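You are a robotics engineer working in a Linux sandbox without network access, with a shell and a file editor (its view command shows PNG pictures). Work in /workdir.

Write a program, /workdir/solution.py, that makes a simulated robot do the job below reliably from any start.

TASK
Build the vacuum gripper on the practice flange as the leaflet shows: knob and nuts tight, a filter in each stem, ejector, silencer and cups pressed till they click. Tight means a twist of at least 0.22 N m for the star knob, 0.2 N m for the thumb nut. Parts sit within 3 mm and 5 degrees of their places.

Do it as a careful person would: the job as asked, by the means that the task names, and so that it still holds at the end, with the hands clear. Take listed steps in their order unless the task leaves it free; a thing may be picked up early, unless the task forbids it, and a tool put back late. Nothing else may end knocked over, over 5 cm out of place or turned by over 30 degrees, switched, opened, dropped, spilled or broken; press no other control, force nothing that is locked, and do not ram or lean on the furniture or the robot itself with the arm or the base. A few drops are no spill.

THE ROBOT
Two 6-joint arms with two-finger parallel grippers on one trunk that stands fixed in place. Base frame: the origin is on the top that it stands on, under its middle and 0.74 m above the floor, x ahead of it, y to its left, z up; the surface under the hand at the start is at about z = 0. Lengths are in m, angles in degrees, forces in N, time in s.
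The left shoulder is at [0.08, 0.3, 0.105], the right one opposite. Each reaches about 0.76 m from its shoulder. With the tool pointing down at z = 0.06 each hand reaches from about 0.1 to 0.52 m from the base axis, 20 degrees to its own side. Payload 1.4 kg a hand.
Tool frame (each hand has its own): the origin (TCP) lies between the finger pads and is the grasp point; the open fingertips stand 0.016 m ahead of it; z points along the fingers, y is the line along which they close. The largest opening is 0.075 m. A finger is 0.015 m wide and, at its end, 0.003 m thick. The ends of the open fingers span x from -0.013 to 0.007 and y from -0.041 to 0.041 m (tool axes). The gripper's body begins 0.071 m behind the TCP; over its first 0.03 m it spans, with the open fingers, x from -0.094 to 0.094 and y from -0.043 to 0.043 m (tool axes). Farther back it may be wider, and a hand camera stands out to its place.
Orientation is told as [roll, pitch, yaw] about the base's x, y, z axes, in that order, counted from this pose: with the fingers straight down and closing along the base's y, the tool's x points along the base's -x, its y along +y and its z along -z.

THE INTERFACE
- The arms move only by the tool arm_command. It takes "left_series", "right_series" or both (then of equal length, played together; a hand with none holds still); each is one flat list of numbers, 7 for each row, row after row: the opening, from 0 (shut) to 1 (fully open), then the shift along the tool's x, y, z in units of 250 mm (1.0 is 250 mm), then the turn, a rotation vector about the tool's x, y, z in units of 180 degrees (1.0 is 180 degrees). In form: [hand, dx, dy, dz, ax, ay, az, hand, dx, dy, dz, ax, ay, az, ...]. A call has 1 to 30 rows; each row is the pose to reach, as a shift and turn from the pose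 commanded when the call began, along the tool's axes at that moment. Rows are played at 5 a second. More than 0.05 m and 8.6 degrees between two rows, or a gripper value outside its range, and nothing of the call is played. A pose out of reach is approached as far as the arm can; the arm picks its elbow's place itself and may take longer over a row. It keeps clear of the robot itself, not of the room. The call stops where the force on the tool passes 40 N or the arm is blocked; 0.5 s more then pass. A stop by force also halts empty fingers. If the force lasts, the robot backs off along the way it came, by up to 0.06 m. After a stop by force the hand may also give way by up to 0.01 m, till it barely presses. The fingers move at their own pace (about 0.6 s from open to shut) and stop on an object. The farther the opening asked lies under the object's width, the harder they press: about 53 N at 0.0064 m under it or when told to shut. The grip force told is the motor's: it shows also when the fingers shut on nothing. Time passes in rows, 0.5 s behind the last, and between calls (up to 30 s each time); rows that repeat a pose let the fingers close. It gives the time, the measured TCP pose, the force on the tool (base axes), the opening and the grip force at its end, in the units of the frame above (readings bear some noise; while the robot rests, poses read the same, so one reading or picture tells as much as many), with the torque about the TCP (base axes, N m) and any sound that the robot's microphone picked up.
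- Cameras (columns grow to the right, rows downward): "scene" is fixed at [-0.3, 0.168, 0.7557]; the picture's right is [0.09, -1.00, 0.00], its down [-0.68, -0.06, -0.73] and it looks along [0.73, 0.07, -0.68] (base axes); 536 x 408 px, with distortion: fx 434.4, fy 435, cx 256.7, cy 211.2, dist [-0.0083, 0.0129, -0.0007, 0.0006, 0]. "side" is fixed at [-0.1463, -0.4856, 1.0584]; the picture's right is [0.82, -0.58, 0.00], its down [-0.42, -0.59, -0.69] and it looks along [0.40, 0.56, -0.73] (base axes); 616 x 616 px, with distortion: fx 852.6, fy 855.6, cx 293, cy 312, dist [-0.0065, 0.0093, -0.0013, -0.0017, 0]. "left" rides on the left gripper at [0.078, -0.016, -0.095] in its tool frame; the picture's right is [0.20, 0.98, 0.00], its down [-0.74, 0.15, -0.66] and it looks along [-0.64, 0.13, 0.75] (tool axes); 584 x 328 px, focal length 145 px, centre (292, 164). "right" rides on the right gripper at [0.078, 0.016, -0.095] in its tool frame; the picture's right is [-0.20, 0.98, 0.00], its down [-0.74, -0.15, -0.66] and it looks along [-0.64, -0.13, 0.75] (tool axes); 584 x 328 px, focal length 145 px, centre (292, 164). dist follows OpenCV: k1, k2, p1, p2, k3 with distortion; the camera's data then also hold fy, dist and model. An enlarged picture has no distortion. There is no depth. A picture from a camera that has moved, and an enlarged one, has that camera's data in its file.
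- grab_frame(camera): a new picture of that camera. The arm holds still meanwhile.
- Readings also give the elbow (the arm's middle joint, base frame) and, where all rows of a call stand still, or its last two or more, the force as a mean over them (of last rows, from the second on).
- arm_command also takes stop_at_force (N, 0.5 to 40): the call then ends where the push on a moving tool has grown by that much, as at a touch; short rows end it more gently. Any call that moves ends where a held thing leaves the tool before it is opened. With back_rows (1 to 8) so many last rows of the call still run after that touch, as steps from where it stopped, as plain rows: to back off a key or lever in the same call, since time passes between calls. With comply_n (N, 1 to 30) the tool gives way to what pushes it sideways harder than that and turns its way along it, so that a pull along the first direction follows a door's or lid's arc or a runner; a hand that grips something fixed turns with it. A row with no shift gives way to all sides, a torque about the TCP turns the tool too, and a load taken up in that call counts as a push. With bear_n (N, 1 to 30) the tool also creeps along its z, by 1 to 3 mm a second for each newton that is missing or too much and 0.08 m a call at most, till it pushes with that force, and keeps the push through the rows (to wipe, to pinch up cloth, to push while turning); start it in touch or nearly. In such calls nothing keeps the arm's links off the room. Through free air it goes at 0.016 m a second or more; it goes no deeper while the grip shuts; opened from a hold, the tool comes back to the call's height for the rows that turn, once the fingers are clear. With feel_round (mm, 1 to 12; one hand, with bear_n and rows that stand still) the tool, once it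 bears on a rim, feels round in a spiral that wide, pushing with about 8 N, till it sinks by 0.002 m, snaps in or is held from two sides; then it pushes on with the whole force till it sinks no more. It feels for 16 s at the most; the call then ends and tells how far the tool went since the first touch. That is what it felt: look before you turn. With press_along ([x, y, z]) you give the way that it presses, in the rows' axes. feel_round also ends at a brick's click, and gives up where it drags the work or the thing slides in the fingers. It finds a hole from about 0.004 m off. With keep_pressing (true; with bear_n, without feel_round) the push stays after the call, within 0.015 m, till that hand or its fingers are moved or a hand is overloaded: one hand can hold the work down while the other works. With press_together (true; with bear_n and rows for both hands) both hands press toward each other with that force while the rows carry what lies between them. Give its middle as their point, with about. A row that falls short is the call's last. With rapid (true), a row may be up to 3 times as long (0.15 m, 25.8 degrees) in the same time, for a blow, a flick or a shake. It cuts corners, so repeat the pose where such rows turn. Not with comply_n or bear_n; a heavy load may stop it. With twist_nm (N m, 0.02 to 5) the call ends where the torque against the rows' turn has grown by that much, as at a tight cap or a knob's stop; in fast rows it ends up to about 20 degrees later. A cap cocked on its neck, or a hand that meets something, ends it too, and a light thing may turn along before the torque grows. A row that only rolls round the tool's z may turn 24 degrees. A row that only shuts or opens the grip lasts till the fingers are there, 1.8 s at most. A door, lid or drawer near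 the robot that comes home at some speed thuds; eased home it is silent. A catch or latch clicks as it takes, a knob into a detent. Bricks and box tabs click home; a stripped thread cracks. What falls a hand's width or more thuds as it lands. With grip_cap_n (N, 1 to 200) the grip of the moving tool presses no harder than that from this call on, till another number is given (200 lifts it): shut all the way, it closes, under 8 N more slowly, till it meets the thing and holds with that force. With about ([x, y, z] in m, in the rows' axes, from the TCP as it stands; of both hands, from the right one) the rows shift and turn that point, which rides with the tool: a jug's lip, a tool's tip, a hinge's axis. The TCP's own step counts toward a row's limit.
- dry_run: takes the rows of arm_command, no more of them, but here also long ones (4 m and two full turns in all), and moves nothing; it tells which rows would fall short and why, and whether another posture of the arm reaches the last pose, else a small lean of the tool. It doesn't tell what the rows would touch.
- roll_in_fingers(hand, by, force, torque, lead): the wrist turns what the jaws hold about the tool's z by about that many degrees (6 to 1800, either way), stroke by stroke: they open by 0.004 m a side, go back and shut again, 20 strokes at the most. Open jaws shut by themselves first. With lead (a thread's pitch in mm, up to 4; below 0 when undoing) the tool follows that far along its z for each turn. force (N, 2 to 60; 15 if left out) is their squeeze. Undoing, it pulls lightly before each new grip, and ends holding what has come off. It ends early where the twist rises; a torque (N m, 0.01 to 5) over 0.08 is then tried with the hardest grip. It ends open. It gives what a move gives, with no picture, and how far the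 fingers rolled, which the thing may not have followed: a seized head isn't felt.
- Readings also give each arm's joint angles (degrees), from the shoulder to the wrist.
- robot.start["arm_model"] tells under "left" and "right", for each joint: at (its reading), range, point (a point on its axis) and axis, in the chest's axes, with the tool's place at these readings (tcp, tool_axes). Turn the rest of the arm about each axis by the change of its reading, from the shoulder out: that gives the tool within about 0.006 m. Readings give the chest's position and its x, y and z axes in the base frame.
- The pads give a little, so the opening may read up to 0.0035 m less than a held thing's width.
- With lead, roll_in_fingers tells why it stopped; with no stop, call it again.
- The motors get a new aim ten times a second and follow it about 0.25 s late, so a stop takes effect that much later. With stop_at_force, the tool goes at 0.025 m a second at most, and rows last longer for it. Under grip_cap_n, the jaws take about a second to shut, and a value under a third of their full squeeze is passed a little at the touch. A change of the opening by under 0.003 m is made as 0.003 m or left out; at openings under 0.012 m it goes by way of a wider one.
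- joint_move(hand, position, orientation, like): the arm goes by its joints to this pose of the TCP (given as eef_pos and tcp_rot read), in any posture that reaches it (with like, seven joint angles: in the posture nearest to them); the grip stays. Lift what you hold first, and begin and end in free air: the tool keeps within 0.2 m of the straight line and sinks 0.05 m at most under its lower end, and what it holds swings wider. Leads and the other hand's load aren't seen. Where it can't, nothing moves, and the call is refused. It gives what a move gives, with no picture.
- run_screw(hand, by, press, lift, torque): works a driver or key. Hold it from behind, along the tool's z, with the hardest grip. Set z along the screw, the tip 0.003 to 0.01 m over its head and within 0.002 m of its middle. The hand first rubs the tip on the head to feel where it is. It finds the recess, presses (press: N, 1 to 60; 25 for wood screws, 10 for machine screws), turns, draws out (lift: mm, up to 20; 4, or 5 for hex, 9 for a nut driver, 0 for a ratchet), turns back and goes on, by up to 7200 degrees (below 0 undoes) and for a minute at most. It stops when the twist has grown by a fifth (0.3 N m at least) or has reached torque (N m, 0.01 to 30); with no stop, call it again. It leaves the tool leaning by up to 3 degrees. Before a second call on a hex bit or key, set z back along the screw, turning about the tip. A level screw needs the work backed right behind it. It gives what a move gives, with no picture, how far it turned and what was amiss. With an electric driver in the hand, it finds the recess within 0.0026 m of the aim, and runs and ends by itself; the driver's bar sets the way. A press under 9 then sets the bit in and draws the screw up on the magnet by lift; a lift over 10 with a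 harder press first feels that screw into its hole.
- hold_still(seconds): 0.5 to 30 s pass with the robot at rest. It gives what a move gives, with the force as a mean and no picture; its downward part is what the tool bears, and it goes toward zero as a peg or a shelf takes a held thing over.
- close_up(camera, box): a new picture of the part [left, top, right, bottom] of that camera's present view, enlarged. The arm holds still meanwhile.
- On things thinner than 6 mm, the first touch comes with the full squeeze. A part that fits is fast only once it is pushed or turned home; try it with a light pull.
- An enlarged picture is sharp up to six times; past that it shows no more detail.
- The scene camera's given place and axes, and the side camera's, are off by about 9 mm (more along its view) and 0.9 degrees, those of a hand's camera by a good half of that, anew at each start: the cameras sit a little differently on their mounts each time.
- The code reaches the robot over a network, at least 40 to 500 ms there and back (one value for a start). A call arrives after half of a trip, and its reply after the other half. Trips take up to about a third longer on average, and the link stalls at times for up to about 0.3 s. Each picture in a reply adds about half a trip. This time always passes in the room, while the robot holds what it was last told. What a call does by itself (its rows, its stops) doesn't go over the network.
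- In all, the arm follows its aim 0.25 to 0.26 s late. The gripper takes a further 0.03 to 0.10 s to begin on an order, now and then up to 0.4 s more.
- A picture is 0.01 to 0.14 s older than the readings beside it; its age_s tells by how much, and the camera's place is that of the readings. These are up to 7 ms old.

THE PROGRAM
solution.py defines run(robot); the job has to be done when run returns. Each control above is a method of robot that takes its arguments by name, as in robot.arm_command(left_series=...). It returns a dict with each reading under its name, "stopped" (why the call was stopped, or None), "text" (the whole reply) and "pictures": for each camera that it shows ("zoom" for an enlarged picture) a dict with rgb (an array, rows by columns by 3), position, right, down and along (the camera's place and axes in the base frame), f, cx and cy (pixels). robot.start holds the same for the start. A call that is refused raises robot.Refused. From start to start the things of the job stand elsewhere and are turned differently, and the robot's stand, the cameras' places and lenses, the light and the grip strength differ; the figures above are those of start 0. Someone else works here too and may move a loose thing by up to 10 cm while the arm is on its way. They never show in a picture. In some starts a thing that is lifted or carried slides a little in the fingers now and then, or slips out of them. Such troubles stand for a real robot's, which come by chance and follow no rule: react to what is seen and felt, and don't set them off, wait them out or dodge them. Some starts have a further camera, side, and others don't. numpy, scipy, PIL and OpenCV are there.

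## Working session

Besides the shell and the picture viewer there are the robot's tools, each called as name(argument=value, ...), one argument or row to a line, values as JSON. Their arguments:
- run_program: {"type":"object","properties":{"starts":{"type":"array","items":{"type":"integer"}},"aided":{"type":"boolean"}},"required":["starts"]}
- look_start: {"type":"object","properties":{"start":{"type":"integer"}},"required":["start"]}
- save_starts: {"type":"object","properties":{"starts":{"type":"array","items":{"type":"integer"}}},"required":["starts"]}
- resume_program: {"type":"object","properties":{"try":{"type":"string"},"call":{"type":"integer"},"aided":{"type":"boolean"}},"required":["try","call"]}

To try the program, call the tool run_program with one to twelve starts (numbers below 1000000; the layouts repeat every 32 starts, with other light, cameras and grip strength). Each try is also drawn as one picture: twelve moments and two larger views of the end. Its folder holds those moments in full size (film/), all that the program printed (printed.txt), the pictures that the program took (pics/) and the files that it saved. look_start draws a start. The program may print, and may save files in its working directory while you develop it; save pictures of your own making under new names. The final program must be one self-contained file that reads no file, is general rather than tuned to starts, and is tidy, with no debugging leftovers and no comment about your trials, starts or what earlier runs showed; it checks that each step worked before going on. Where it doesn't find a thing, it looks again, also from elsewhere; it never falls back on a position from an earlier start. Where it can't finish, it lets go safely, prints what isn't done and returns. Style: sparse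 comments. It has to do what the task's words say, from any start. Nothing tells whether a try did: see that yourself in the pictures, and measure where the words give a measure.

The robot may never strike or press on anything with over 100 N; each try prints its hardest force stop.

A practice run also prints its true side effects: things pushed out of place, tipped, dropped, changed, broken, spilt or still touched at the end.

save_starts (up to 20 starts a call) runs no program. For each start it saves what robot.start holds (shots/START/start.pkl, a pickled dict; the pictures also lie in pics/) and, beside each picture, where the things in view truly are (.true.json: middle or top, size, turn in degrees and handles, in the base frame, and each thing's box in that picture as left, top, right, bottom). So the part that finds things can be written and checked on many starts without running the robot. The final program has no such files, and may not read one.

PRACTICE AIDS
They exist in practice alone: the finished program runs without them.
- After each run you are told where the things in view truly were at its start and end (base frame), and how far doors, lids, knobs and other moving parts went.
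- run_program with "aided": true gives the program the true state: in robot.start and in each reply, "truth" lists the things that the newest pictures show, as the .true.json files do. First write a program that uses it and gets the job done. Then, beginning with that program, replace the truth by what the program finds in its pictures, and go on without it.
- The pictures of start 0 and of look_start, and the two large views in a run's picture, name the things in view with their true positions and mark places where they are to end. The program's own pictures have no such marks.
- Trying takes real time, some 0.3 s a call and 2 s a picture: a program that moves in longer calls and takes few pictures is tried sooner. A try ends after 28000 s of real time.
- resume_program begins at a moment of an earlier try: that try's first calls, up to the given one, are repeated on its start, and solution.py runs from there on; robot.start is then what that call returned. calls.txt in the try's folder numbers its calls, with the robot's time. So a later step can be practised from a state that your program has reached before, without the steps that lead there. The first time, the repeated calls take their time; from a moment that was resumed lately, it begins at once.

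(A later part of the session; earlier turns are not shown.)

```bash
cd /workdir && cat src/skills.py
```

```text
# ---------------------------------------------------------------- handling one part

STATIONS = [(0, -0.03), (0.2, 0.03), (-0.25, -0.05), (0.16, -0.15), (-0.27, 0.12), (0.36, -0.08), (0, -0.2), (0.4, 0.08),
            (-0.42, 0), (0.36, -0.25), (-0.25, -0.2), (0, 0.12)]
PECKS = np.array([(0, 0)] * 3 + [(1.1, 0), (-1.1, 0), (0, 1.1), (0, -1.1), (1.5, 1.5), (-1.5, -1.5), (1.5, -1.5), (-1.5, 1.5)]) * MM
SEEN, UNSEEN = 0.45, 0.3


def in_hand(along, swing):
    """Spread of a held part: it may sit off along the pads (mm) and swing between them (degrees)."""
    return np.diag([along * MM, 0.3 * MM, along * MM, *np.radians([0.5, swing, 0.5])])


class Worker:
    """One arm that finds, takes and fits parts."""

    def __init__(self, cell, arm):
        self.cell, self.arm = cell, arm
        self.fitted, self.home, self.leaflet_fit, self.begun = cell.all('flange'), None, 0.33, False
        self.pockets = [(kind, pose(np.array(at) * MM)) for kind, at in POCKETS]

    def bodies(self, *but):
        return [t.body() for t in self.cell.things if t not in but and t is not self.arm.held]

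    def loose(self, kind=None):
        return [t for t in self.cell.things if kind in (None, t.kind) and t not in self.fitted and t is not self.arm.held]

    def go(self, T, width=None):
        if width is not None:
            self.arm.grip = width / OPENING
        self.arm.play(Room(self.arm, self.bodies()).route(self.arm.joints(T)))

    def look(self, part, margin=0.025, camera=None, play=None):
        """The part's support in a close-up, or None if too little of it shows."""
        if play is None:
            play = in_hand(3, 5) if part is self.arm.held else spread(5, 0.3, 0.2, 4 * (part.kind in OBLONG or toppled(part.T)))
        at, radius = apply(part.T, part.shape.top * UP / 2), part.shape.radius if camera else min(part.shape.radius, 0.05)
        suspect = part.parent if part.parent in self.loose('tray') else part
        if suspect is not part:
            play = spread(4, 0, 0, 2)
        return self.cell.look(camera or self.arm.camera, at, radius + margin, suspect=suspect, play=play).get(part)

    def overlook(self, p, height=0.14):
        """Takes the hand's camera to where it sees a point."""
        arm, room = self.arm, Room(self.arm, self.bodies())
        ahead = rz(arm.bearing(p))[:, 0]
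        for back, tilt in itertools.product((0.02, 0.06, -0.04, 0.1, 0.15, 0.2, 0.25, 0.3), np.radians([5, 20, 35, -10])):
            T = pose(p * [1, 1, 0] - back * ahead + height * UP, tool_axes(arm.bearing(p), tilt))
            if room.strain(T, OPENING, limit=0.2) < 0.2:
                return self.go(T, OPENING)
        raise Trouble('a place cannot be overlooked')

    def lacking(self):
        return [kind for kind, count in COUNTS.items() if len(self.cell.all(kind)) < count]

    def forget(self, thing):
        if thing.kind == 'tray':
            self.pockets = [(t.kind, t.local) for t in self.cell.things if t.parent is thing]
        self.cell.forget(thing)

    def scan(self, camera, around):
        """Looks over a camera's whole view, drops what has gone and takes in what is new."""
        cell = self.cell
        view = cell.snap(camera)
        seen = cell.match(view)
        if self.leaflet_fit < 0.6:
            fit, T = find_leaflet(view, self.fitted[0])
            note('leaflet', camera.name, '%.2f' % fit, T is not None and show(T))
            if fit > self.leaflet_fit:
                self.leaflet_fit, cell.leaflets = fit, [T]
        for thing in self.loose():
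            if thing.parent is None and seen.get(thing, 1) < UNSEEN and view.free(view.project(thing.p)):
                support = self.look(thing, camera=camera)
                if support is not None and support < UNSEEN:
                    note('gone', thing.kind, show(thing.T))
                    self.forget(thing)
        leads = []
        for kind in self.lacking():
            view.T = camera.T
            if kind in RESTS and self.begun:
                leads += self.leads(view, kind, around) if cell.all('tray') else []
            elif kind in STOCK:
                for T in candidates(cell, view, kind, COUNTS[kind] + 2):
                    thing = kind in self.lacking() and confirm(cell, camera, kind, T)
                    if thing: note('found', kind, camera.name, show(thing.T))
                    for rider, local in self.pockets if thing and kind == 'tray' else ():
                        cell.add(rider, local.copy(), thing, spread(0.4, 0.2, 0.2))
        for lead in leads:
            self.follow(lead)

    def leads(self, view, kind, around):
        """Bodies that a camera takes for parts of a kind that have gone astray. Pale ones show only from near."""
        if RESTS[kind].colour == 'pale':
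            view = self.cell.snap(view.camera, around, 0.11)
            self.cell.match(view)
        fits = (identify(self.cell, view.camera, kind, p) for p in stray_patches(self.cell, view, kind))
        return [fit.bodies[0] for fit in itertools.islice(filter(None, fits), COUNTS[kind] - len(self.cell.all(kind)))]

    def follow(self, lead):
        """Looks down on a lead from near, and takes the part in as it shows from there."""
        if lead.kind in self.lacking():
            with contextlib.suppress(Trouble):
                self.overlook(lead.middle(), lead.middle()[2] + 0.08)
            self.cell.look(self.arm.camera)
            fit = identify(self.cell, self.arm.camera, lead.kind, lead.middle())
            if fit and all(np.linalg.norm(t.body().middle() - fit.bodies[0].middle()) > 0.01 for t in self.cell.all(lead.kind)):
                admit(self.cell, fit)
                note('found stray', lead.kind, show(self.cell.things[-1].T))

    def search(self, near=None):
        """Looks for what is lacking, from one place after another."""
        places = [apply(self.fitted[0].T, [x, y, 0]) for x, y in STATIONS]
        if near is not None:
            places = sorted(places + [near * [1, 1, 0]], key=lambda p: math.hypot(*(p - near)[:2]))
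        for p in places:
            if not self.lacking():
                return
            try:
                self.overlook(p)
            except Trouble as trouble:
                note('no view', trouble)
                continue
            for camera in [self.arm.camera] + self.cell.fixed:
                if self.lacking() or len(self.cell.leaflets) > 1:
                    self.scan(camera, p)

    def lose(self, part):
        place, tray = part.p, part.parent if part.parent in self.loose('tray') else None
        self.forget(tray if tray and (self.look(tray, camera=self.arm.camera) or 0) < SEEN else part)
        self.search(place)
        raise Trouble(f'the {part.kind} was not where it had been')

    def take(self, part, hold):
        """Comes down on a part and shuts the fingers on it."""
        arm, sizes, before = self.arm, PARTS[part.kind], part.p
        self.go(raised(part.T @ hold, HOVER), sizes.opening)
        support = self.look(part, 0.055)
        if (support or 0) < UNSEEN and (self.look(part) or 0) < UNSEEN and part not in self.fitted:
            self.lose(part)
        if np.linalg.norm(part.p - before) > 0.012:
            raise Trouble(f'the {part.kind} has shifted')
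        arm.line(raised(part.T @ hold, 0.027))
        arm.settle(raised(part.T @ hold, 0.025), 0.003, 1)
        self.look(part)
        arm.line(part.T @ hold)
        arm.settle(part.T @ hold, 0.0015)
        note('take', part.kind, gap(arm.T, part.T @ hold)[:3] * 1e3, arm.force)
        arm.set_width(0, grip_cap_n=15 if part.kind == 'cup' else 200)
        if not 0.75 * sizes.width < arm.width < sizes.width + 0.006:
            raise Trouble(f'the fingers missed the {part.kind}')
        self.home = Seat(part.kind, part.local, part.parent, sizes.entry if part.parent else 0.0)
        self.home.grip = Grip(0, hold)
        local = inv(arm.T) @ part.T
        square = rot(np.cross(local[:3, :3] @ hold[:3, 1], [0, 1, 0]))
        self.cell.belief.attach(part, arm.tool, pose(local[:3, 3] * [1, 0, 1], square @ local[:3, :3]), in_hand(1.2, 1.5))
        arm.held = part
        note('took', part.kind, arm.width, show(part.local))

    def lift(self, part):
        arm = self.arm
        arm.line(raised(arm.T, 0.015), 0.005)
        arm.rise(HOVER - 0.015)
        if self.home.parent in self.loose('tray'):
            self.cell.belief.loosen(self.home.parent, spread(0.3, 0, 0, 0.1))
        self.look(part)
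        note('lifted', show(part.local), arm.force)

    def insert(self, part, seat):
        """Lowers the held part into its seat, lined up by eye; where it meets a rim, it tries again a little aside."""
        arm, entry = self.arm, seat.entry
        rest = PARTS[part.kind].rest if seat.final else 0.0

        def over(height, aside=(0, 0)):
            T = seat.T @ pose(R=rz(seat.grip.turn)) @ inv(part.local)
            return pose(rz(math.atan2(T[1, 1], T[0, 1]) - math.pi / 2) @ [*aside, height]) @ T

        def depth():
            note('  at', show(inv(seat.T) @ part.T), arm.force)
            return part.p[2] - seat.p[2]

        self.go(over(entry + APPROACH))
        self.look(part, 0.06)
        for attempt, aside in enumerate(PECKS):
            if entry:
                arm.line(over(entry + 0.007, aside))
                arm.settle(over(entry + 0.005, aside), 0.001, 1)
                for camera in self.cell.fixed if attempt == 1 or part.kind in OBLONG else ():
                    self.look(part, camera=camera)
                for _ in range(2):
                    self.look(part)
                    if arm.off(over(entry + 0.005, aside)) < 0.0007:
                        break
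                    arm.settle(over(entry + 0.005, aside), 0.0007)
                depth()
                arm.line(over(entry - 0.010, aside), 0.0025)
                if depth() > entry - 0.004:
                    continue
            arm.line(over(rest - 0.005, aside), 0.003)
            if depth() < rest + 0.0025 or not entry:
                return arm.line(raised(arm.T, -0.002))
        arm.line(over(entry + 0.02))
        raise Trouble(f'the {part.kind} does not go in')

    def leave(self, seat):
        """From here on the held part counts as standing in the seat."""
        part, self.arm.held = self.arm.held, None
        oblong = part.kind in OBLONG
        if seat.parent:
            local = seat.local @ pose(R=rz(seat.grip.turn))
            height = np.clip(part.p[2] - seat.p[2], 0, PARTS[part.kind].rest if seat.final else 0)
            self.cell.belief.attach(part, seat.parent, raised(local, height), spread(0.4, 2, 1, 1.2 * oblong))
        else:
            R = seat.T[:3, :3] if toppled(seat.T) else rz(yaw_of(part.T))
            self.cell.belief.attach(part, None, pose([*part.p[:2], seat.p[2]], R), spread(3, 0.3, 0.2, 2 * oblong))

    def let_go(self, kind):
        self.arm.set_width(PARTS[kind].opening)
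        self.arm.rise(0.035)

    def screw(self, seat):
        """Runs the gripped part down its thread, stroke by stroke, and tightens it."""
        arm, part, grip = self.arm, seat.part, seat.grip
        (pitch, tight), opening = THREADS[part.kind], PARTS[part.kind].opening
        hold = inv(part.local)
        self.leave(seat)

        def at(angle, push=0.0):
            return arm.joints(raised(seat.T @ pose(R=rz(grip.turn - angle)) @ hold, part.local[2, 3] - seat.local[2, 3] - push))

        def arc(a, b, push=0.0):
            return [at(angle, push) for angle in (*np.linspace(a, b, 2 + int(abs(b - a) / 0.13))[1:], b)]

        def turned():
            y = (seat.T @ pose(R=rz(grip.turn)) @ hold)[:3, 1]
            return (math.atan2(y[1], y[0]) - math.atan2(arm.T[1, 1], arm.T[0, 1]) + 1) % (2 * math.pi) - 1

        snug = False
        for stroke in range(round(9 * 2 * math.pi / grip.stroke) + 4):
            angle, twists = 0.0, []
            if not snug:
                snug = arm.play(arc(0, grip.stroke, 0.001), twist_nm=0.25) or arm.twist(seat.p) > 0.25
                angle = turned()
            while snug and angle < grip.stroke - (0.07 if twists else min(1.0, grip.stroke / 2)):
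                angle += 0.07
                arm.play([at(angle)] * 2)
                twists.append(arm.twist(seat.p))
                if np.mean(([0] + twists)[-2:]) > tight or len(twists) >= 10 and np.mean(twists[-6:]) > 0.73 * tight:
                    note('tight', np.array(twists))
                    return arm.play([at(turned())])
                snug = len(twists) < 6 or np.mean(twists[-4:]) > 0.12
            note('stroke', stroke, '%.0f' % math.degrees(angle), snug, '%.2f' % arm.twist(seat.p), np.array(twists), arm.force, arm.width, show(part.local))
            part.local[2, 3] = max(seat.local[2, 3], part.local[2, 3] - pitch * angle / (2 * math.pi))
            self.cell.belief.loosen(part, spread(0, 0.3))
            if twists:
                arm.play([at(turned())])
            arm.set_width(opening)
            hold = grip.hold
            arm.play(arc(angle, 0)[1::2] + [at(0)] * 2, rapid=True)
            if stroke % 5 < 2:
                self.look(part, play=spread(0.3, 3, 1))
                arm.play([at(0)] * 2)
            arm.set_width(0)
            if arm.width < 0.75 * PARTS[part.kind].width:
                raise Trouble(f'the fingers missed the {part.kind}')
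        raise Trouble(f'the {part.kind} does not get tight')

    def press(self, seat):
        """Presses the gripped part home; if it slides in the fingers instead, their tips press on its top."""
        arm, part, cell = self.arm, seat.part, self.cell
        self.leave(seat)
        cell.heard.clear()
        arm.set_width(0, grip_cap_n=200)
        arm.press(seat.p)
        if not cell.clicked():
            self.let_go(part.kind)
            self.look(part, play=spread(0.5, 3, 2))
            hold = seat.grip.hold
            tips = pose(part.p + (part.shape.top - PARTS[part.kind].floor) * UP, rz(yaw_of(part.T))) @ hold
            arm.set_width(0.026 if part.kind == 'cup' else 0.004)
            arm.settle(raised(tips, 0.006), 0.001)
            arm.line(raised(tips, -0.006 if part.kind == 'cup' else -0.002), 0.002)
            arm.press(seat.p)
            arm.rise(0.012)
        if not cell.clicked():
            raise Trouble(f'the {part.kind} does not click')

    def drag(self, keeper, way):
        """Hooks a keeper that lies too far to be gripped and draws it nearer."""
        arm = self.arm

        def hook(height):
            return hook_pose(arm, hook_point(arm, keeper) + height * UP, *way.angles)

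        self.go(nudged(hook(0.05), np.r_[-0.03 * rz(arm.bearing(keeper.p))[:, 0], 0, 0, 0]), 0.03)
        if (self.look(keeper, 0.07) or 0) < UNSEEN and (self.look(keeper, 0.03) or 0) < UNSEEN:
            self.lose(keeper)
        way = plan_drag(arm, keeper, self.bodies(keeper), way.play / 2)
        if not way:
            raise Trouble('the keeper cannot be hooked')
        arm.set_width(0)
        arm.line(hook(0.022))
        arm.settle(hook(0.02), 0.001, 1)
        self.look(keeper, 0.04)
        arm.settle(hook(0.015), 0.001)
        arm.line(hook(0), 0.004)
        dip, shift = 0.0, (hook_point(arm, keeper) - way.tips[0]) * [1, 1, 0]
        for tip in way.tips[1:]:
            arm.line(nudged(eased(arm, way.tips[0], tip, *way.angles), np.r_[shift - dip * UP, 0, 0, 0]), 0.007)
            dip = np.clip(dip + 0.6 * (apply(arm.T, HOOK)[2] - tip[2]), 0, 0.006)
            note('  drawn', tip * 1e3, apply(arm.T, HOOK) * 1e3, arm.force)
        arm.line(nudged(arm.T, np.r_[-0.012 * arm.T[:3, 2] + 0.004 * UP, 0, 0, 0]), 0.004)
        arm.rise(0.04)
        self.cell.forget(keeper)
        self.search(way.end[:3, 3])
```

```bash
cd /workdir && cat src/job.py src/dbg.py src/d.py src/x.py
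```

```text
# ---------------------------------------------------------------- the job

STEMS = [(i * STEM_AT[0], j * STEM_AT[1]) for i, j in CORNERS]
STUDS = [(-STUD_AT, 0), (STUD_AT, 0)]

# The leaflet's steps: the part, its places on the frame and its height over the frame's underside (mm).
STEPS = [('frame', [(0, 0)], 0), ('knob', [(0, 0)], FRAME_THICK), ('stem', STEMS, FRAME_THICK), ('keeper', STUDS, FRAME_THICK + COLLAR),
         ('nut', STUDS, FRAME_THICK + COLLAR + KEEPER_THICK), ('silencer', [(-PORT_AT, 0)], FRAME_THICK),
         ('ejector', [(PORT_AT, 0)], FRAME_THICK), ('filter', STEMS, FRAME_THICK + 28), ('cup', STEMS, FRAME_THICK + 32)]
ORDER = [kind for kind, *_ in STEPS]
FETCH = ('keeper', 'cup', 'knob', 'nut', 'stem', 'filter', 'keeper')


def find_flange(cell):
    cameras = [arm.camera for arm in cell.arms] + cell.fixed
    views = [cell.view(camera, cell.robot.start['pictures'][camera.name]) for camera in cameras]
    for inward in (0, 35, -25, None):
        for view in views:
            for T in candidates(cell, view, 'flange', 3):
                if confirm(cell, view.camera, 'flange', T):
                    return cell.things[-1]
        if inward is not None:
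            for arm in cell.arms:
                arm.play([np.radians([-SIDE[arm.hand] * inward, -10, 95, 85, 0, 0])] * 2)
            views = (cell.snap(camera) for camera in cameras)
    raise Trouble('the flange is nowhere to be seen')


def park(arm):
    """Folds an arm up, and turns it outward if there is room."""
    folded = np.r_[arm.aim[0], TUCKED[1], 0]
    arm.play([np.r_[arm.aim[0], TUCKED[1, 0], arm.aim[2:]], folded])
    room = Room(arm, [t.body() for t in arm.cell.things])
    way = np.linspace(folded, np.r_[SIDE[arm.hand] * math.pi / 2, folded[1:]], 12)
    if all(room.crowding(q, arm.tool.model(q), OPENING, (0.08, 0.08)) < 0.1 for q in way):
        arm.play(way[-1:])


class Builder(Worker):
    def __init__(self, cell, flange):
        super().__init__(cell, min(cell.arms, key=lambda arm: arm.away(flange.p)))
        self.seats = []
        for kind, places, z in STEPS:
            seats = [Seat(kind, pose(np.array([x, y, FLANGE_TOP + z]) * MM), flange, PARTS[kind].entry, True) for x, y in places]
            self.seats += sorted(seats, key=lambda seat: -self.arm.away(seat.p))

    def prepare(self):
        arm = self.arm
        park(next(a for a in self.cell.arms if a is not arm))
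        self.overlook(apply(self.fitted[0].T, [0, -0.12, 0]))
        for width in (0.05, OPENING):
            arm.set_width(width)
            self.cell.look(arm.camera, apply(arm.T, [-0.01, 0, 0]), 0.055, things=arm.fingers)
        self.search()
        self.begun = True

    def ahead(self, part, seat):
        """The bodies that will stand around when a part is due for a seat."""
        step = ORDER.index(seat.kind)
        return ([t.body() for t in self.cell.things if t is not part and (t in self.fitted or t.kind not in ORDER[:step + 1])]
                + [Body(s.kind, s.T) for s in self.seats if s is not seat and not s.part and ORDER.index(s.kind) <= step])

    def move(self, part, seat):
        self.take(part, seat.grip.hold)
        self.lift(part)
        self.insert(part, seat)

    def set_aside(self, part, seat, reserved=()):
        """Stands a part where it can be taken to its seat from. False if there is no such place."""
        now, then = self.bodies(part), self.ahead(part, seat)
        limits = [limit for limit in (0.6, 0.85) if taking_cost(self.arm, part.kind, part.T, now, limit) < math.inf]
        spots = limits and free_spots(self.arm, part, now + [Body(s.kind, s.T) for s in self.seats] + list(reserved))[:30]
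        for limit, T in itertools.product(limits, spots):
            spot = Seat(part.kind, T)
            if plan(self.arm, T, seat, then, then, 0.6).cost < math.inf:
                spot.grip = plan(self.arm, part.T, spot, now, now, limit)
                if spot.grip.cost < math.inf:
                    note('set aside', part.kind, show(part.T), '->', show(T), '%.2f' % spot.grip.cost)
                    self.move(part, spot)
                    self.leave(spot)
                    self.let_go(part.kind)
                    self.look(part)
                    return True
        return False

    def open_seat(self, kind):
        return next(s for s in self.seats if s.kind == kind and not s.part)

    def out_of_reach(self, part):
        """Whether a part could not be taken from where it stands once it is due."""
        seat = self.open_seat(part.kind)
        then = self.ahead(part, seat)
        return plan(self.arm, part.T, seat, then, then, 0.65).cost == math.inf

    def make_room(self):
        """Fetches the parts that lie too far, or that the growing gripper would put out of the hand's reach."""
        for kind in FETCH:
            seat = self.open_seat(kind)
            for _ in range(8):
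                parts = sorted(self.loose(kind), key=lambda t: self.arm.away(t.p))
                if not any(self.out_of_reach(t) and self.bring_near(t, seat) for t in parts):
                    break

    def choose(self, seat):
        """A part for the seat, brought within reach if need be; sets the seat's grip."""
        for _ in range(8):
            if not self.loose(seat.kind):
                self.search()
            parts = sorted(self.loose(seat.kind), key=lambda t: self.arm.away(t.p))
            if not parts:
                raise Trouble(f'no {seat.kind} is to be seen')
            for limit in (0.7, 0.95):
                grips = [plan(self.arm, t.T, seat, self.bodies(t), self.bodies(t), limit) for t in parts]
                seat.grip, part = min(zip(grips, parts), key=lambda pair: pair[0].cost)
                if seat.grip.cost < math.inf:
                    note('chose', part.kind, show(part.T), 'cost %.2f tilt %.0f' % (seat.grip.cost, 180 - math.degrees(lean_of(seat.grip.hold))), 'stroke %.0f' % math.degrees(seat.grip.stroke))
                    return part
                if limit < 0.9 and any(self.bring_near(t, seat) for t in parts):
                    break
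            else:
                break
        raise Trouble(f'no {seat.kind} can be brought to its place')

    def bring_near(self, part, seat):
        if toppled(part.T):
            return self.turn_up(part, seat)
        return self.set_aside(part, seat) or part.kind == 'keeper' and self.draw_near(part)

    def hindrances(self, part):
        """Groups of neighbours that might be in a part's way, starting with none."""
        near = sorted((t for t in self.loose() if t.kind in PARTS and t is not part), key=lambda t: np.linalg.norm(t.p - part.p))[:3]
        return [group for size in range(3) for group in itertools.combinations(near, size)]

    def clear(self, group, reserved):
        return any(not toppled(t.T) and self.set_aside(t, self.open_seat(t.kind), reserved) for t in group)

    def turn_up(self, part, seat):
        """Takes a toppled part one step toward standing, or clears a neighbour away. False if neither can be done."""
        then = self.ahead(part, seat)
        spots = (T for T in free_spots(self.arm, part, self.bodies(part) + [Body(s.kind, s.T) for s in self.seats]))
        spots = [T[:3, 3] for T in itertools.islice((T for T in spots if plan(self.arm, T, seat, then, then, 0.6).cost < math.inf), 0, 60, 2)]
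        for group in self.hindrances(part):
            spot = plan_turn(self.arm, part.body(), self.bodies(part, *group), spots)
            if spot and not group:
                note('turn', part.kind, show(part.T), '->', show(spot.T), 'lean %.0f -> %.0f' % tuple(np.degrees([lean_of(part.T), lean_of(spot.T)])), 'tool', show(part.T @ spot.grip.hold), show(spot.T @ spot.grip.hold), '%.2f' % spot.grip.cost)
                self.move(part, spot)
                self.leave(spot)
                self.forget(part)
                self.let_go(part.kind)
                self.search(spot.p)
                return True
            if spot and self.clear(group, [part.body(), Body(part.kind, spot.T)]):
                return True
        return False

    def draw_near(self, keeper):
        """Drags a keeper, or clears a neighbour out of its way. False if neither can be done."""
        for play, group in itertools.product((18, 0), self.hindrances(keeper)):
            way = plan_drag(self.arm, keeper, self.bodies(keeper, *group), play)
            if way and not group:
                note('drag', show(keeper.T), '->', show(way.end), np.degrees(way.angles), play)
                self.drag(keeper, way)
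                return True
            if way and self.clear(group, [Body('keeper', pose(tip, way.end[:3, :3] @ rz(turn))) for tip in way.tips for turn in (0, 1.5)]):
                return True
        return False

    def inspect(self, seat):
        """Checks that the part stands in its seat; the seats above it then go by it."""
        part, play = seat.part, spread(1, 4, 3, 2 * (seat.kind in OBLONG))
        support = self.look(part, 0.03, play=play) or 0
        if support < SEEN:
            self.overlook(seat.p, seat.p[2] + 0.09)
            support = max(self.look(part, camera=camera, play=play) or 0 for camera in [self.arm.camera] + self.cell.fixed)
        miss = inv(seat.T) @ part.T
        note('inspect', part.kind, '%.2f' % support, show(miss))
        if support < UNSEEN or np.linalg.norm(miss[:3, 3]) > 0.0028 or lean_of(miss) > 0.07:
            if support < UNSEEN or part.kind not in THREADS:
                self.fitted.remove(part)
                seat.part = None
            if support < UNSEEN:
                self.lose(part)
            raise Trouble(f'the {part.kind} does not sit right')
        local = pose([*part.local[:2, 3], seat.local[2, 3]], rz(yaw_of(part.local)))
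        self.cell.belief.attach(part, seat.parent, local, spread(0.25, 0.15, 0.2, 0.8 * (seat.kind in OBLONG)))
        for above in self.seats[self.seats.index(seat) + 1:]:
            if part.kind == 'frame' or part.kind == 'stem' and np.linalg.norm((above.p - seat.p)[:2]) < 0.005:
                above.local, above.parent = inv(seat.T @ pose(R=rz(seat.grip.turn))) @ above.T, part

    def fill(self, seat):
        arm = self.arm
        if not seat.part:
            if seat is self.seats[0]:
                self.make_room()
            part = self.choose(seat)
            self.move(part, seat)
            seat.part = part
            self.fitted.append(part)
            if seat.kind in SNAPS and not arm.can_press(arm.T, seat.p):
                self.leave(seat)
                self.let_go(seat.kind)
                hold = pressing_hold(arm, part, self.bodies())
                note('regrip', hold is not None and show(hold))
                if hold is not None:
                    seat.grip = seat.grip._replace(hold=hold)
        if not arm.held:
            self.take(seat.part, seat.grip.hold)
        if seat.kind in THREADS:
            self.screw(seat)
        elif seat.kind in SNAPS:
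            self.press(seat)
        else:
            self.leave(seat)
        self.let_go(seat.kind)
        if seat.kind == 'knob':
            self.cell.belief.loosen(seat.parent, spread(0.2, 0, 0, 1.5))
        self.inspect(seat)
        seat.done = True

    def recover(self, seat):
        """Frees the hand after a mishap: a part that is still held goes back to where it came from."""
        arm = self.arm
        part, arm.held = arm.held, None
        arm.play([arm.aim] * 2)
        if part and arm.width < 0.6 * PARTS[part.kind].width:
            self.forget(part)
        elif part:
            arm.held = part
            try:
                if part is not seat.part:
                    arm.rise(0.03)
                    self.insert(part, self.home)
            finally:
                self.leave(seat if part is seat.part else self.home)
        arm.set_width(max(arm.width + 0.008, PARTS[seat.kind].opening))
        arm.rise(0.04)
        if part and part not in self.cell.things:
            self.search(arm.tool.p)

    def build(self):
        for seat in self.seats:
            checkpoint(self, seat)
            for _ in range(8):
                if seat.done:
                    break
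                try:
                    self.fill(seat)
                except Trouble as trouble:
                    print(f'{seat.kind}: {trouble}')
                    note('TROUBLE', trouble)
                    seat.failed.append(seat.grip.tilt)
                    with contextlib.suppress(Trouble):
                        self.recover(seat)
            if not seat.done:
                raise Trouble(f'the {seat.kind} could not be fitted')

    def withdraw(self):
        arm = self.arm
        arm.play(Room(arm, self.bodies()).route(np.r_[arm.aim[0], TUCKED[0], 0]), OPENING)


def run(robot):
    cell, builder = Cell(robot), None
    try:
        builder = Builder(cell, find_flange(cell))
        builder.prepare()
        builder.build()
        print('The gripper is built.')
    except Trouble as trouble:
        missing = [seat.kind for seat in builder.seats if not seat.done] if builder else ORDER
        print(f'Giving up: {trouble}. Not fitted: {", ".join(missing)}.')
    if builder:
        with contextlib.suppress(Trouble):
            builder.withdraw()


import pickle, sys, types, os, time, traceback
np.set_printoptions(precision=2, suppress=True, linewidth=250)
LOG, NOTES, KEEP = [], None, True


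def note(*a):
    print(f'[{SPY.n} {SPY.clock:.0f}]', *a, file=NOTES, flush=True)


class Spy:
    def __init__(self, robot):
        self.robot, self.n, self.start, self.Refused, self.truth, self.clock = robot, 0, robot.start, robot.Refused, {}, 0
        self.text = open('texts.txt', 'w')

    def __getattr__(self, name):
        def call(**a):
            r = getattr(self.robot, name)(**a)
            self.n += 1
            self.clock = r.get('clock', self.clock)
            if KEEP:
                slim = {k: v for k, v in r.items() if k != 'pictures'}
                slim['pictures'] = {c: dict(p, rgb=cv2.imencode('.png', p['rgb'])[1]) for c, p in (r.get('pictures') or {}).items()}
                LOG.append((self.n, name, a, slim))
            if r.get('truth'): self.truth = r['truth']
            lines = [l for l in r['text'].split('\n') if not l.startswith(('left_', 'right_', 'chest', 'clock', 'truth', 'left joints', 'right joints'))]
            print(self.n, r.get('clock'), name, {k: v for k, v in a.items() if 'series' not in k}, r['stopped'], ' | '.join(lines)[:600], file=self.text, flush=True)
            if r.get('heard') or r['stopped']: note('HEARD' if r.get('heard') else 'STOP', r.get('heard'), r['stopped'])
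            return r
        return call


class Dump(pickle.Pickler):
    def persistent_id(self, o):
        if isinstance(o, Spy): return ('spy', '')
        if isinstance(o, Shape): return ('shape', [k for k, v in SHAPES.items() if v is o][0])
        if isinstance(o, type) and globals().get(o.__name__) is o: return ('class', o.__name__)


class Load(pickle.Unpickler):
    def persistent_load(self, p):
        return SPY if p[0] == 'spy' else SHAPES[p[1]] if p[0] == 'shape' else globals()[p[1]]


def checkpoint(builder, seat):
    if seat.done: return
    for c in builder.cell.belief.nodes:
        if isinstance(c, Camera): c.lens.rgb = c.lens.image = c.lens.blocked = None; c.lens.slopes = {}
    if KEEP:
        with open(f'ck_{SPY.n}.pkl', 'wb') as f: Dump(f).dump(builder)
    note('=====', seat.kind, builder.seats.index(seat), 'real %.0f' % (time.time() - T0), 'cpu %.0f' % time.process_time())


def restore(run, n):
    SPY.n = n
    return Load(open(f'/workdir/runs/{run}/ck_{n}.pkl', 'rb')).load()


def draw(fit, things):
    name = ' '.join(f'{t.kind[:4]}{int(s * 100)}/{n}' for t, s, n in zip(things, fit.support, fit.count) if n >= 12)
    note('   look', fit.view.camera.name, name, 'x2 %.0f' % (fit.x @ fit.x), '' if fit.sound() else 'UNSOUND')
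    if not KEEP: return
    os.makedirs('fits', exist_ok=True)
    im = cv2.resize(fit.view.rgb[:, :, ::-1].copy(), None, fx=1.5, fy=1.5, interpolation=cv2.INTER_CUBIC)
    uv = fit.samples()[0]
    found = getattr(fit, 'found', [])
    for u, f in zip(uv, found if len(found) == len(uv) else np.zeros(len(uv), bool)):
        cv2.circle(im, tuple(int(x) for x in np.round(((u + 0.5) * 1.5 - 0.5) * 16)), 10, (0, 255, 255) if f else (255, 0, 255), -1, cv2.LINE_AA, 4)
    cv2.putText(im, f'{SPY.n} {name}', (4, 16), 0, 0.5, (0, 0, 255), 1)
    k = 0
    while os.path.exists(f'fits/{SPY.n:04d}_{k}.jpg'): k += 1
    cv2.imwrite(f'fits/{SPY.n:04d}_{k}.jpg', im)


def show(T):
    return f'{np.round(T[:3, 3] * 1e3, 1)} {np.round(np.degrees(Rotation.from_matrix(T[:3, :3]).as_euler("xyz")), 1)}'


main = run


def run(robot):
    global SPY, NOTES, T0
    NOTES, SPY, T0 = open('notes.txt', 'w'), Spy(robot), time.time()
    try:
        main(SPY)
    except Exception:
        print(traceback.format_exc()[-1500:])
    finally:
        pickle.dump(LOG, open('log.pkl', 'wb'))
        print('calls', SPY.n, 'real', round(time.time() - T0), 'cpu', round(time.process_time()))


def main(robot):
    cell = Cell(robot); b = Builder(cell, find_flange(cell)); b.prepare(); arm = b.arm
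    rng = np.random.default_rng(int(abs(robot.start['left_eef_pos'][0]) * 1e4))
    for kind in ['stem', 'filter', 'silencer', 'filter', 'stem', 'cup', 'nut', 'ejector', 'filter', 'stem', 'knob', 'cup', 'filter', 'nut']:
        seat = next(s for s in b.seats if s.kind == kind)
        grips = [(plan(arm, t.T, seat, b.bodies(t), b.bodies(t), 0.8), t) for t in b.loose(kind)]
        grips = [g for g in grips if g[0].cost < math.inf]
        if not grips: continue
        grip, part = min(grips, key=lambda g: g[0].cost)
        p, how = part.p, 'natural'
        try:
            b.take(part, grip.hold); b.lift(part)
            arm.rise(0.03)
            how = 'thrown'
            turn = rng.uniform(0.2, 0.6); side = rz(arm.bearing(p) + rng.uniform(-1, 1))[:, 1]
            with contextlib.suppress(Trouble):
                arm.line(nudged(arm.T, np.r_[rng.uniform(-0.02, 0.02, 2), -0.02, -turn * side], part.p))
        except Trouble as t:
            note('TROUBLE', t)
        if arm.held:
            arm.held = None
            b.pockets = [q for q in b.pockets if np.linalg.norm(np.array(q[1]) * MM - b.home.local[:3, 3]) > 0.01]
        cell.forget(part)
        try:
            arm.set_width(0.06); arm.play([arm.aim] * 8); arm.rise(0.03)
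            b.overlook(p)
        except Trouble as t:
            note('TROUBLE', t); continue
        cell.match(cell.snap(arm.camera))
        b.dropped = (kind, p, how)
        checkpoint(b, seat); note('DROPPED', kind, how, p)
        cell.snap(arm.camera); cell.snap(arm.camera, p, 0.08)
        for c in cell.fixed: cell.snap(c, p, 0.12)
    b.withdraw()


def main(robot):
    cell = Cell(robot); b = Builder(cell, find_flange(cell)); b.prepare(); arm = b.arm
    room = Room(arm, b.bodies())
    fin = np.array([(x, y, z) for z, x0, x1, y0, y1 in FINGER for x in (x0, x1) for y in (-y1, y1)]) * MM
    box = np.array([(x, y, z) for x in (-94, 8) for y in (-43, 43) for z in (-71, -101)]) * MM
    for tilt, roll in ((0, 0), (55, 0), (66, 0), (-45, 0), (-56, 0), (72, 90), (72, -90), (80, 90), (66, 60), (66, -60)):
        best = (math.inf, None)
        for x, y, slew in itertools.product(np.arange(0.2, 0.75, 0.04), np.arange(-0.1, 0.62, 0.04), np.radians([0, 45, -45, 90, -90])):
            p = np.array([x, y, 0.0])
            T = pose(p, tool_axes(arm.bearing(p) + slew, math.radians(tilt)) @ rz(math.radians(roll)))
            B = placed(T, np.vstack([FINGER_BALLS, body_balls(arm.hand)])); T = raised(T, -(B[:, 2] - B[:, 3]).min()); B = placed(T, np.vstack([FINGER_BALLS, body_balls(arm.hand)]))
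            if room.gaps(B).min() < 0.03: continue
            s = room.strain(raised(T, 0.02), 0, (0, 0.03), best[0]) + 0.05 * abs(slew)
            if s < best[0] and arm.tool.joints_for(raised(T, -0.03)) is not None: best = (s, T)
        if best[0] > 0.9: print(tilt, roll, 'no place', best[0]); continue
        T = best[1]
        try:
            b.go(raised(T, 0.04), 0.0); arm.set_width(0); arm.settle(raised(T, 0.02), 0.001)
            for c in [arm.camera] + cell.fixed: cell.look(c, arm.tool.p, 0.12)
            arm.settle(raised(T, 0.012), 0.001); out = []
            for h in np.arange(0.008, -0.035, -0.003):
                arm.line(raised(T, h), 0.003); miss = arm.T[2, 3] - T[2, 3] - h
                B = placed(arm.T, body_balls(arm.hand))
                out.append((h * 1e3, miss * 1e3, arm.force[2], apply(arm.T, fin)[:, 2].min() * 1e3, apply(arm.T, box)[:, 2].min() * 1e3, (B[-1, 2] - B[-1, 3]) * 1e3, (B[:16, 2] - B[:16, 3]).min() * 1e3, 180 - math.degrees(lean_of(arm.T))))
                if len(out) > 3 and abs(min(out[-1][3:7]) - min(out[-3][3:7])) < 2.0: break
            print(tilt, roll, np.round(T[:3, 3], 2), 'h miss fz finger box camball palmballs tilt'); print(np.array(out)[-5:].round(1))
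            arm.rise(0.06)
        except Trouble as t: print(tilt, roll, t); arm.rise(0.06)
```

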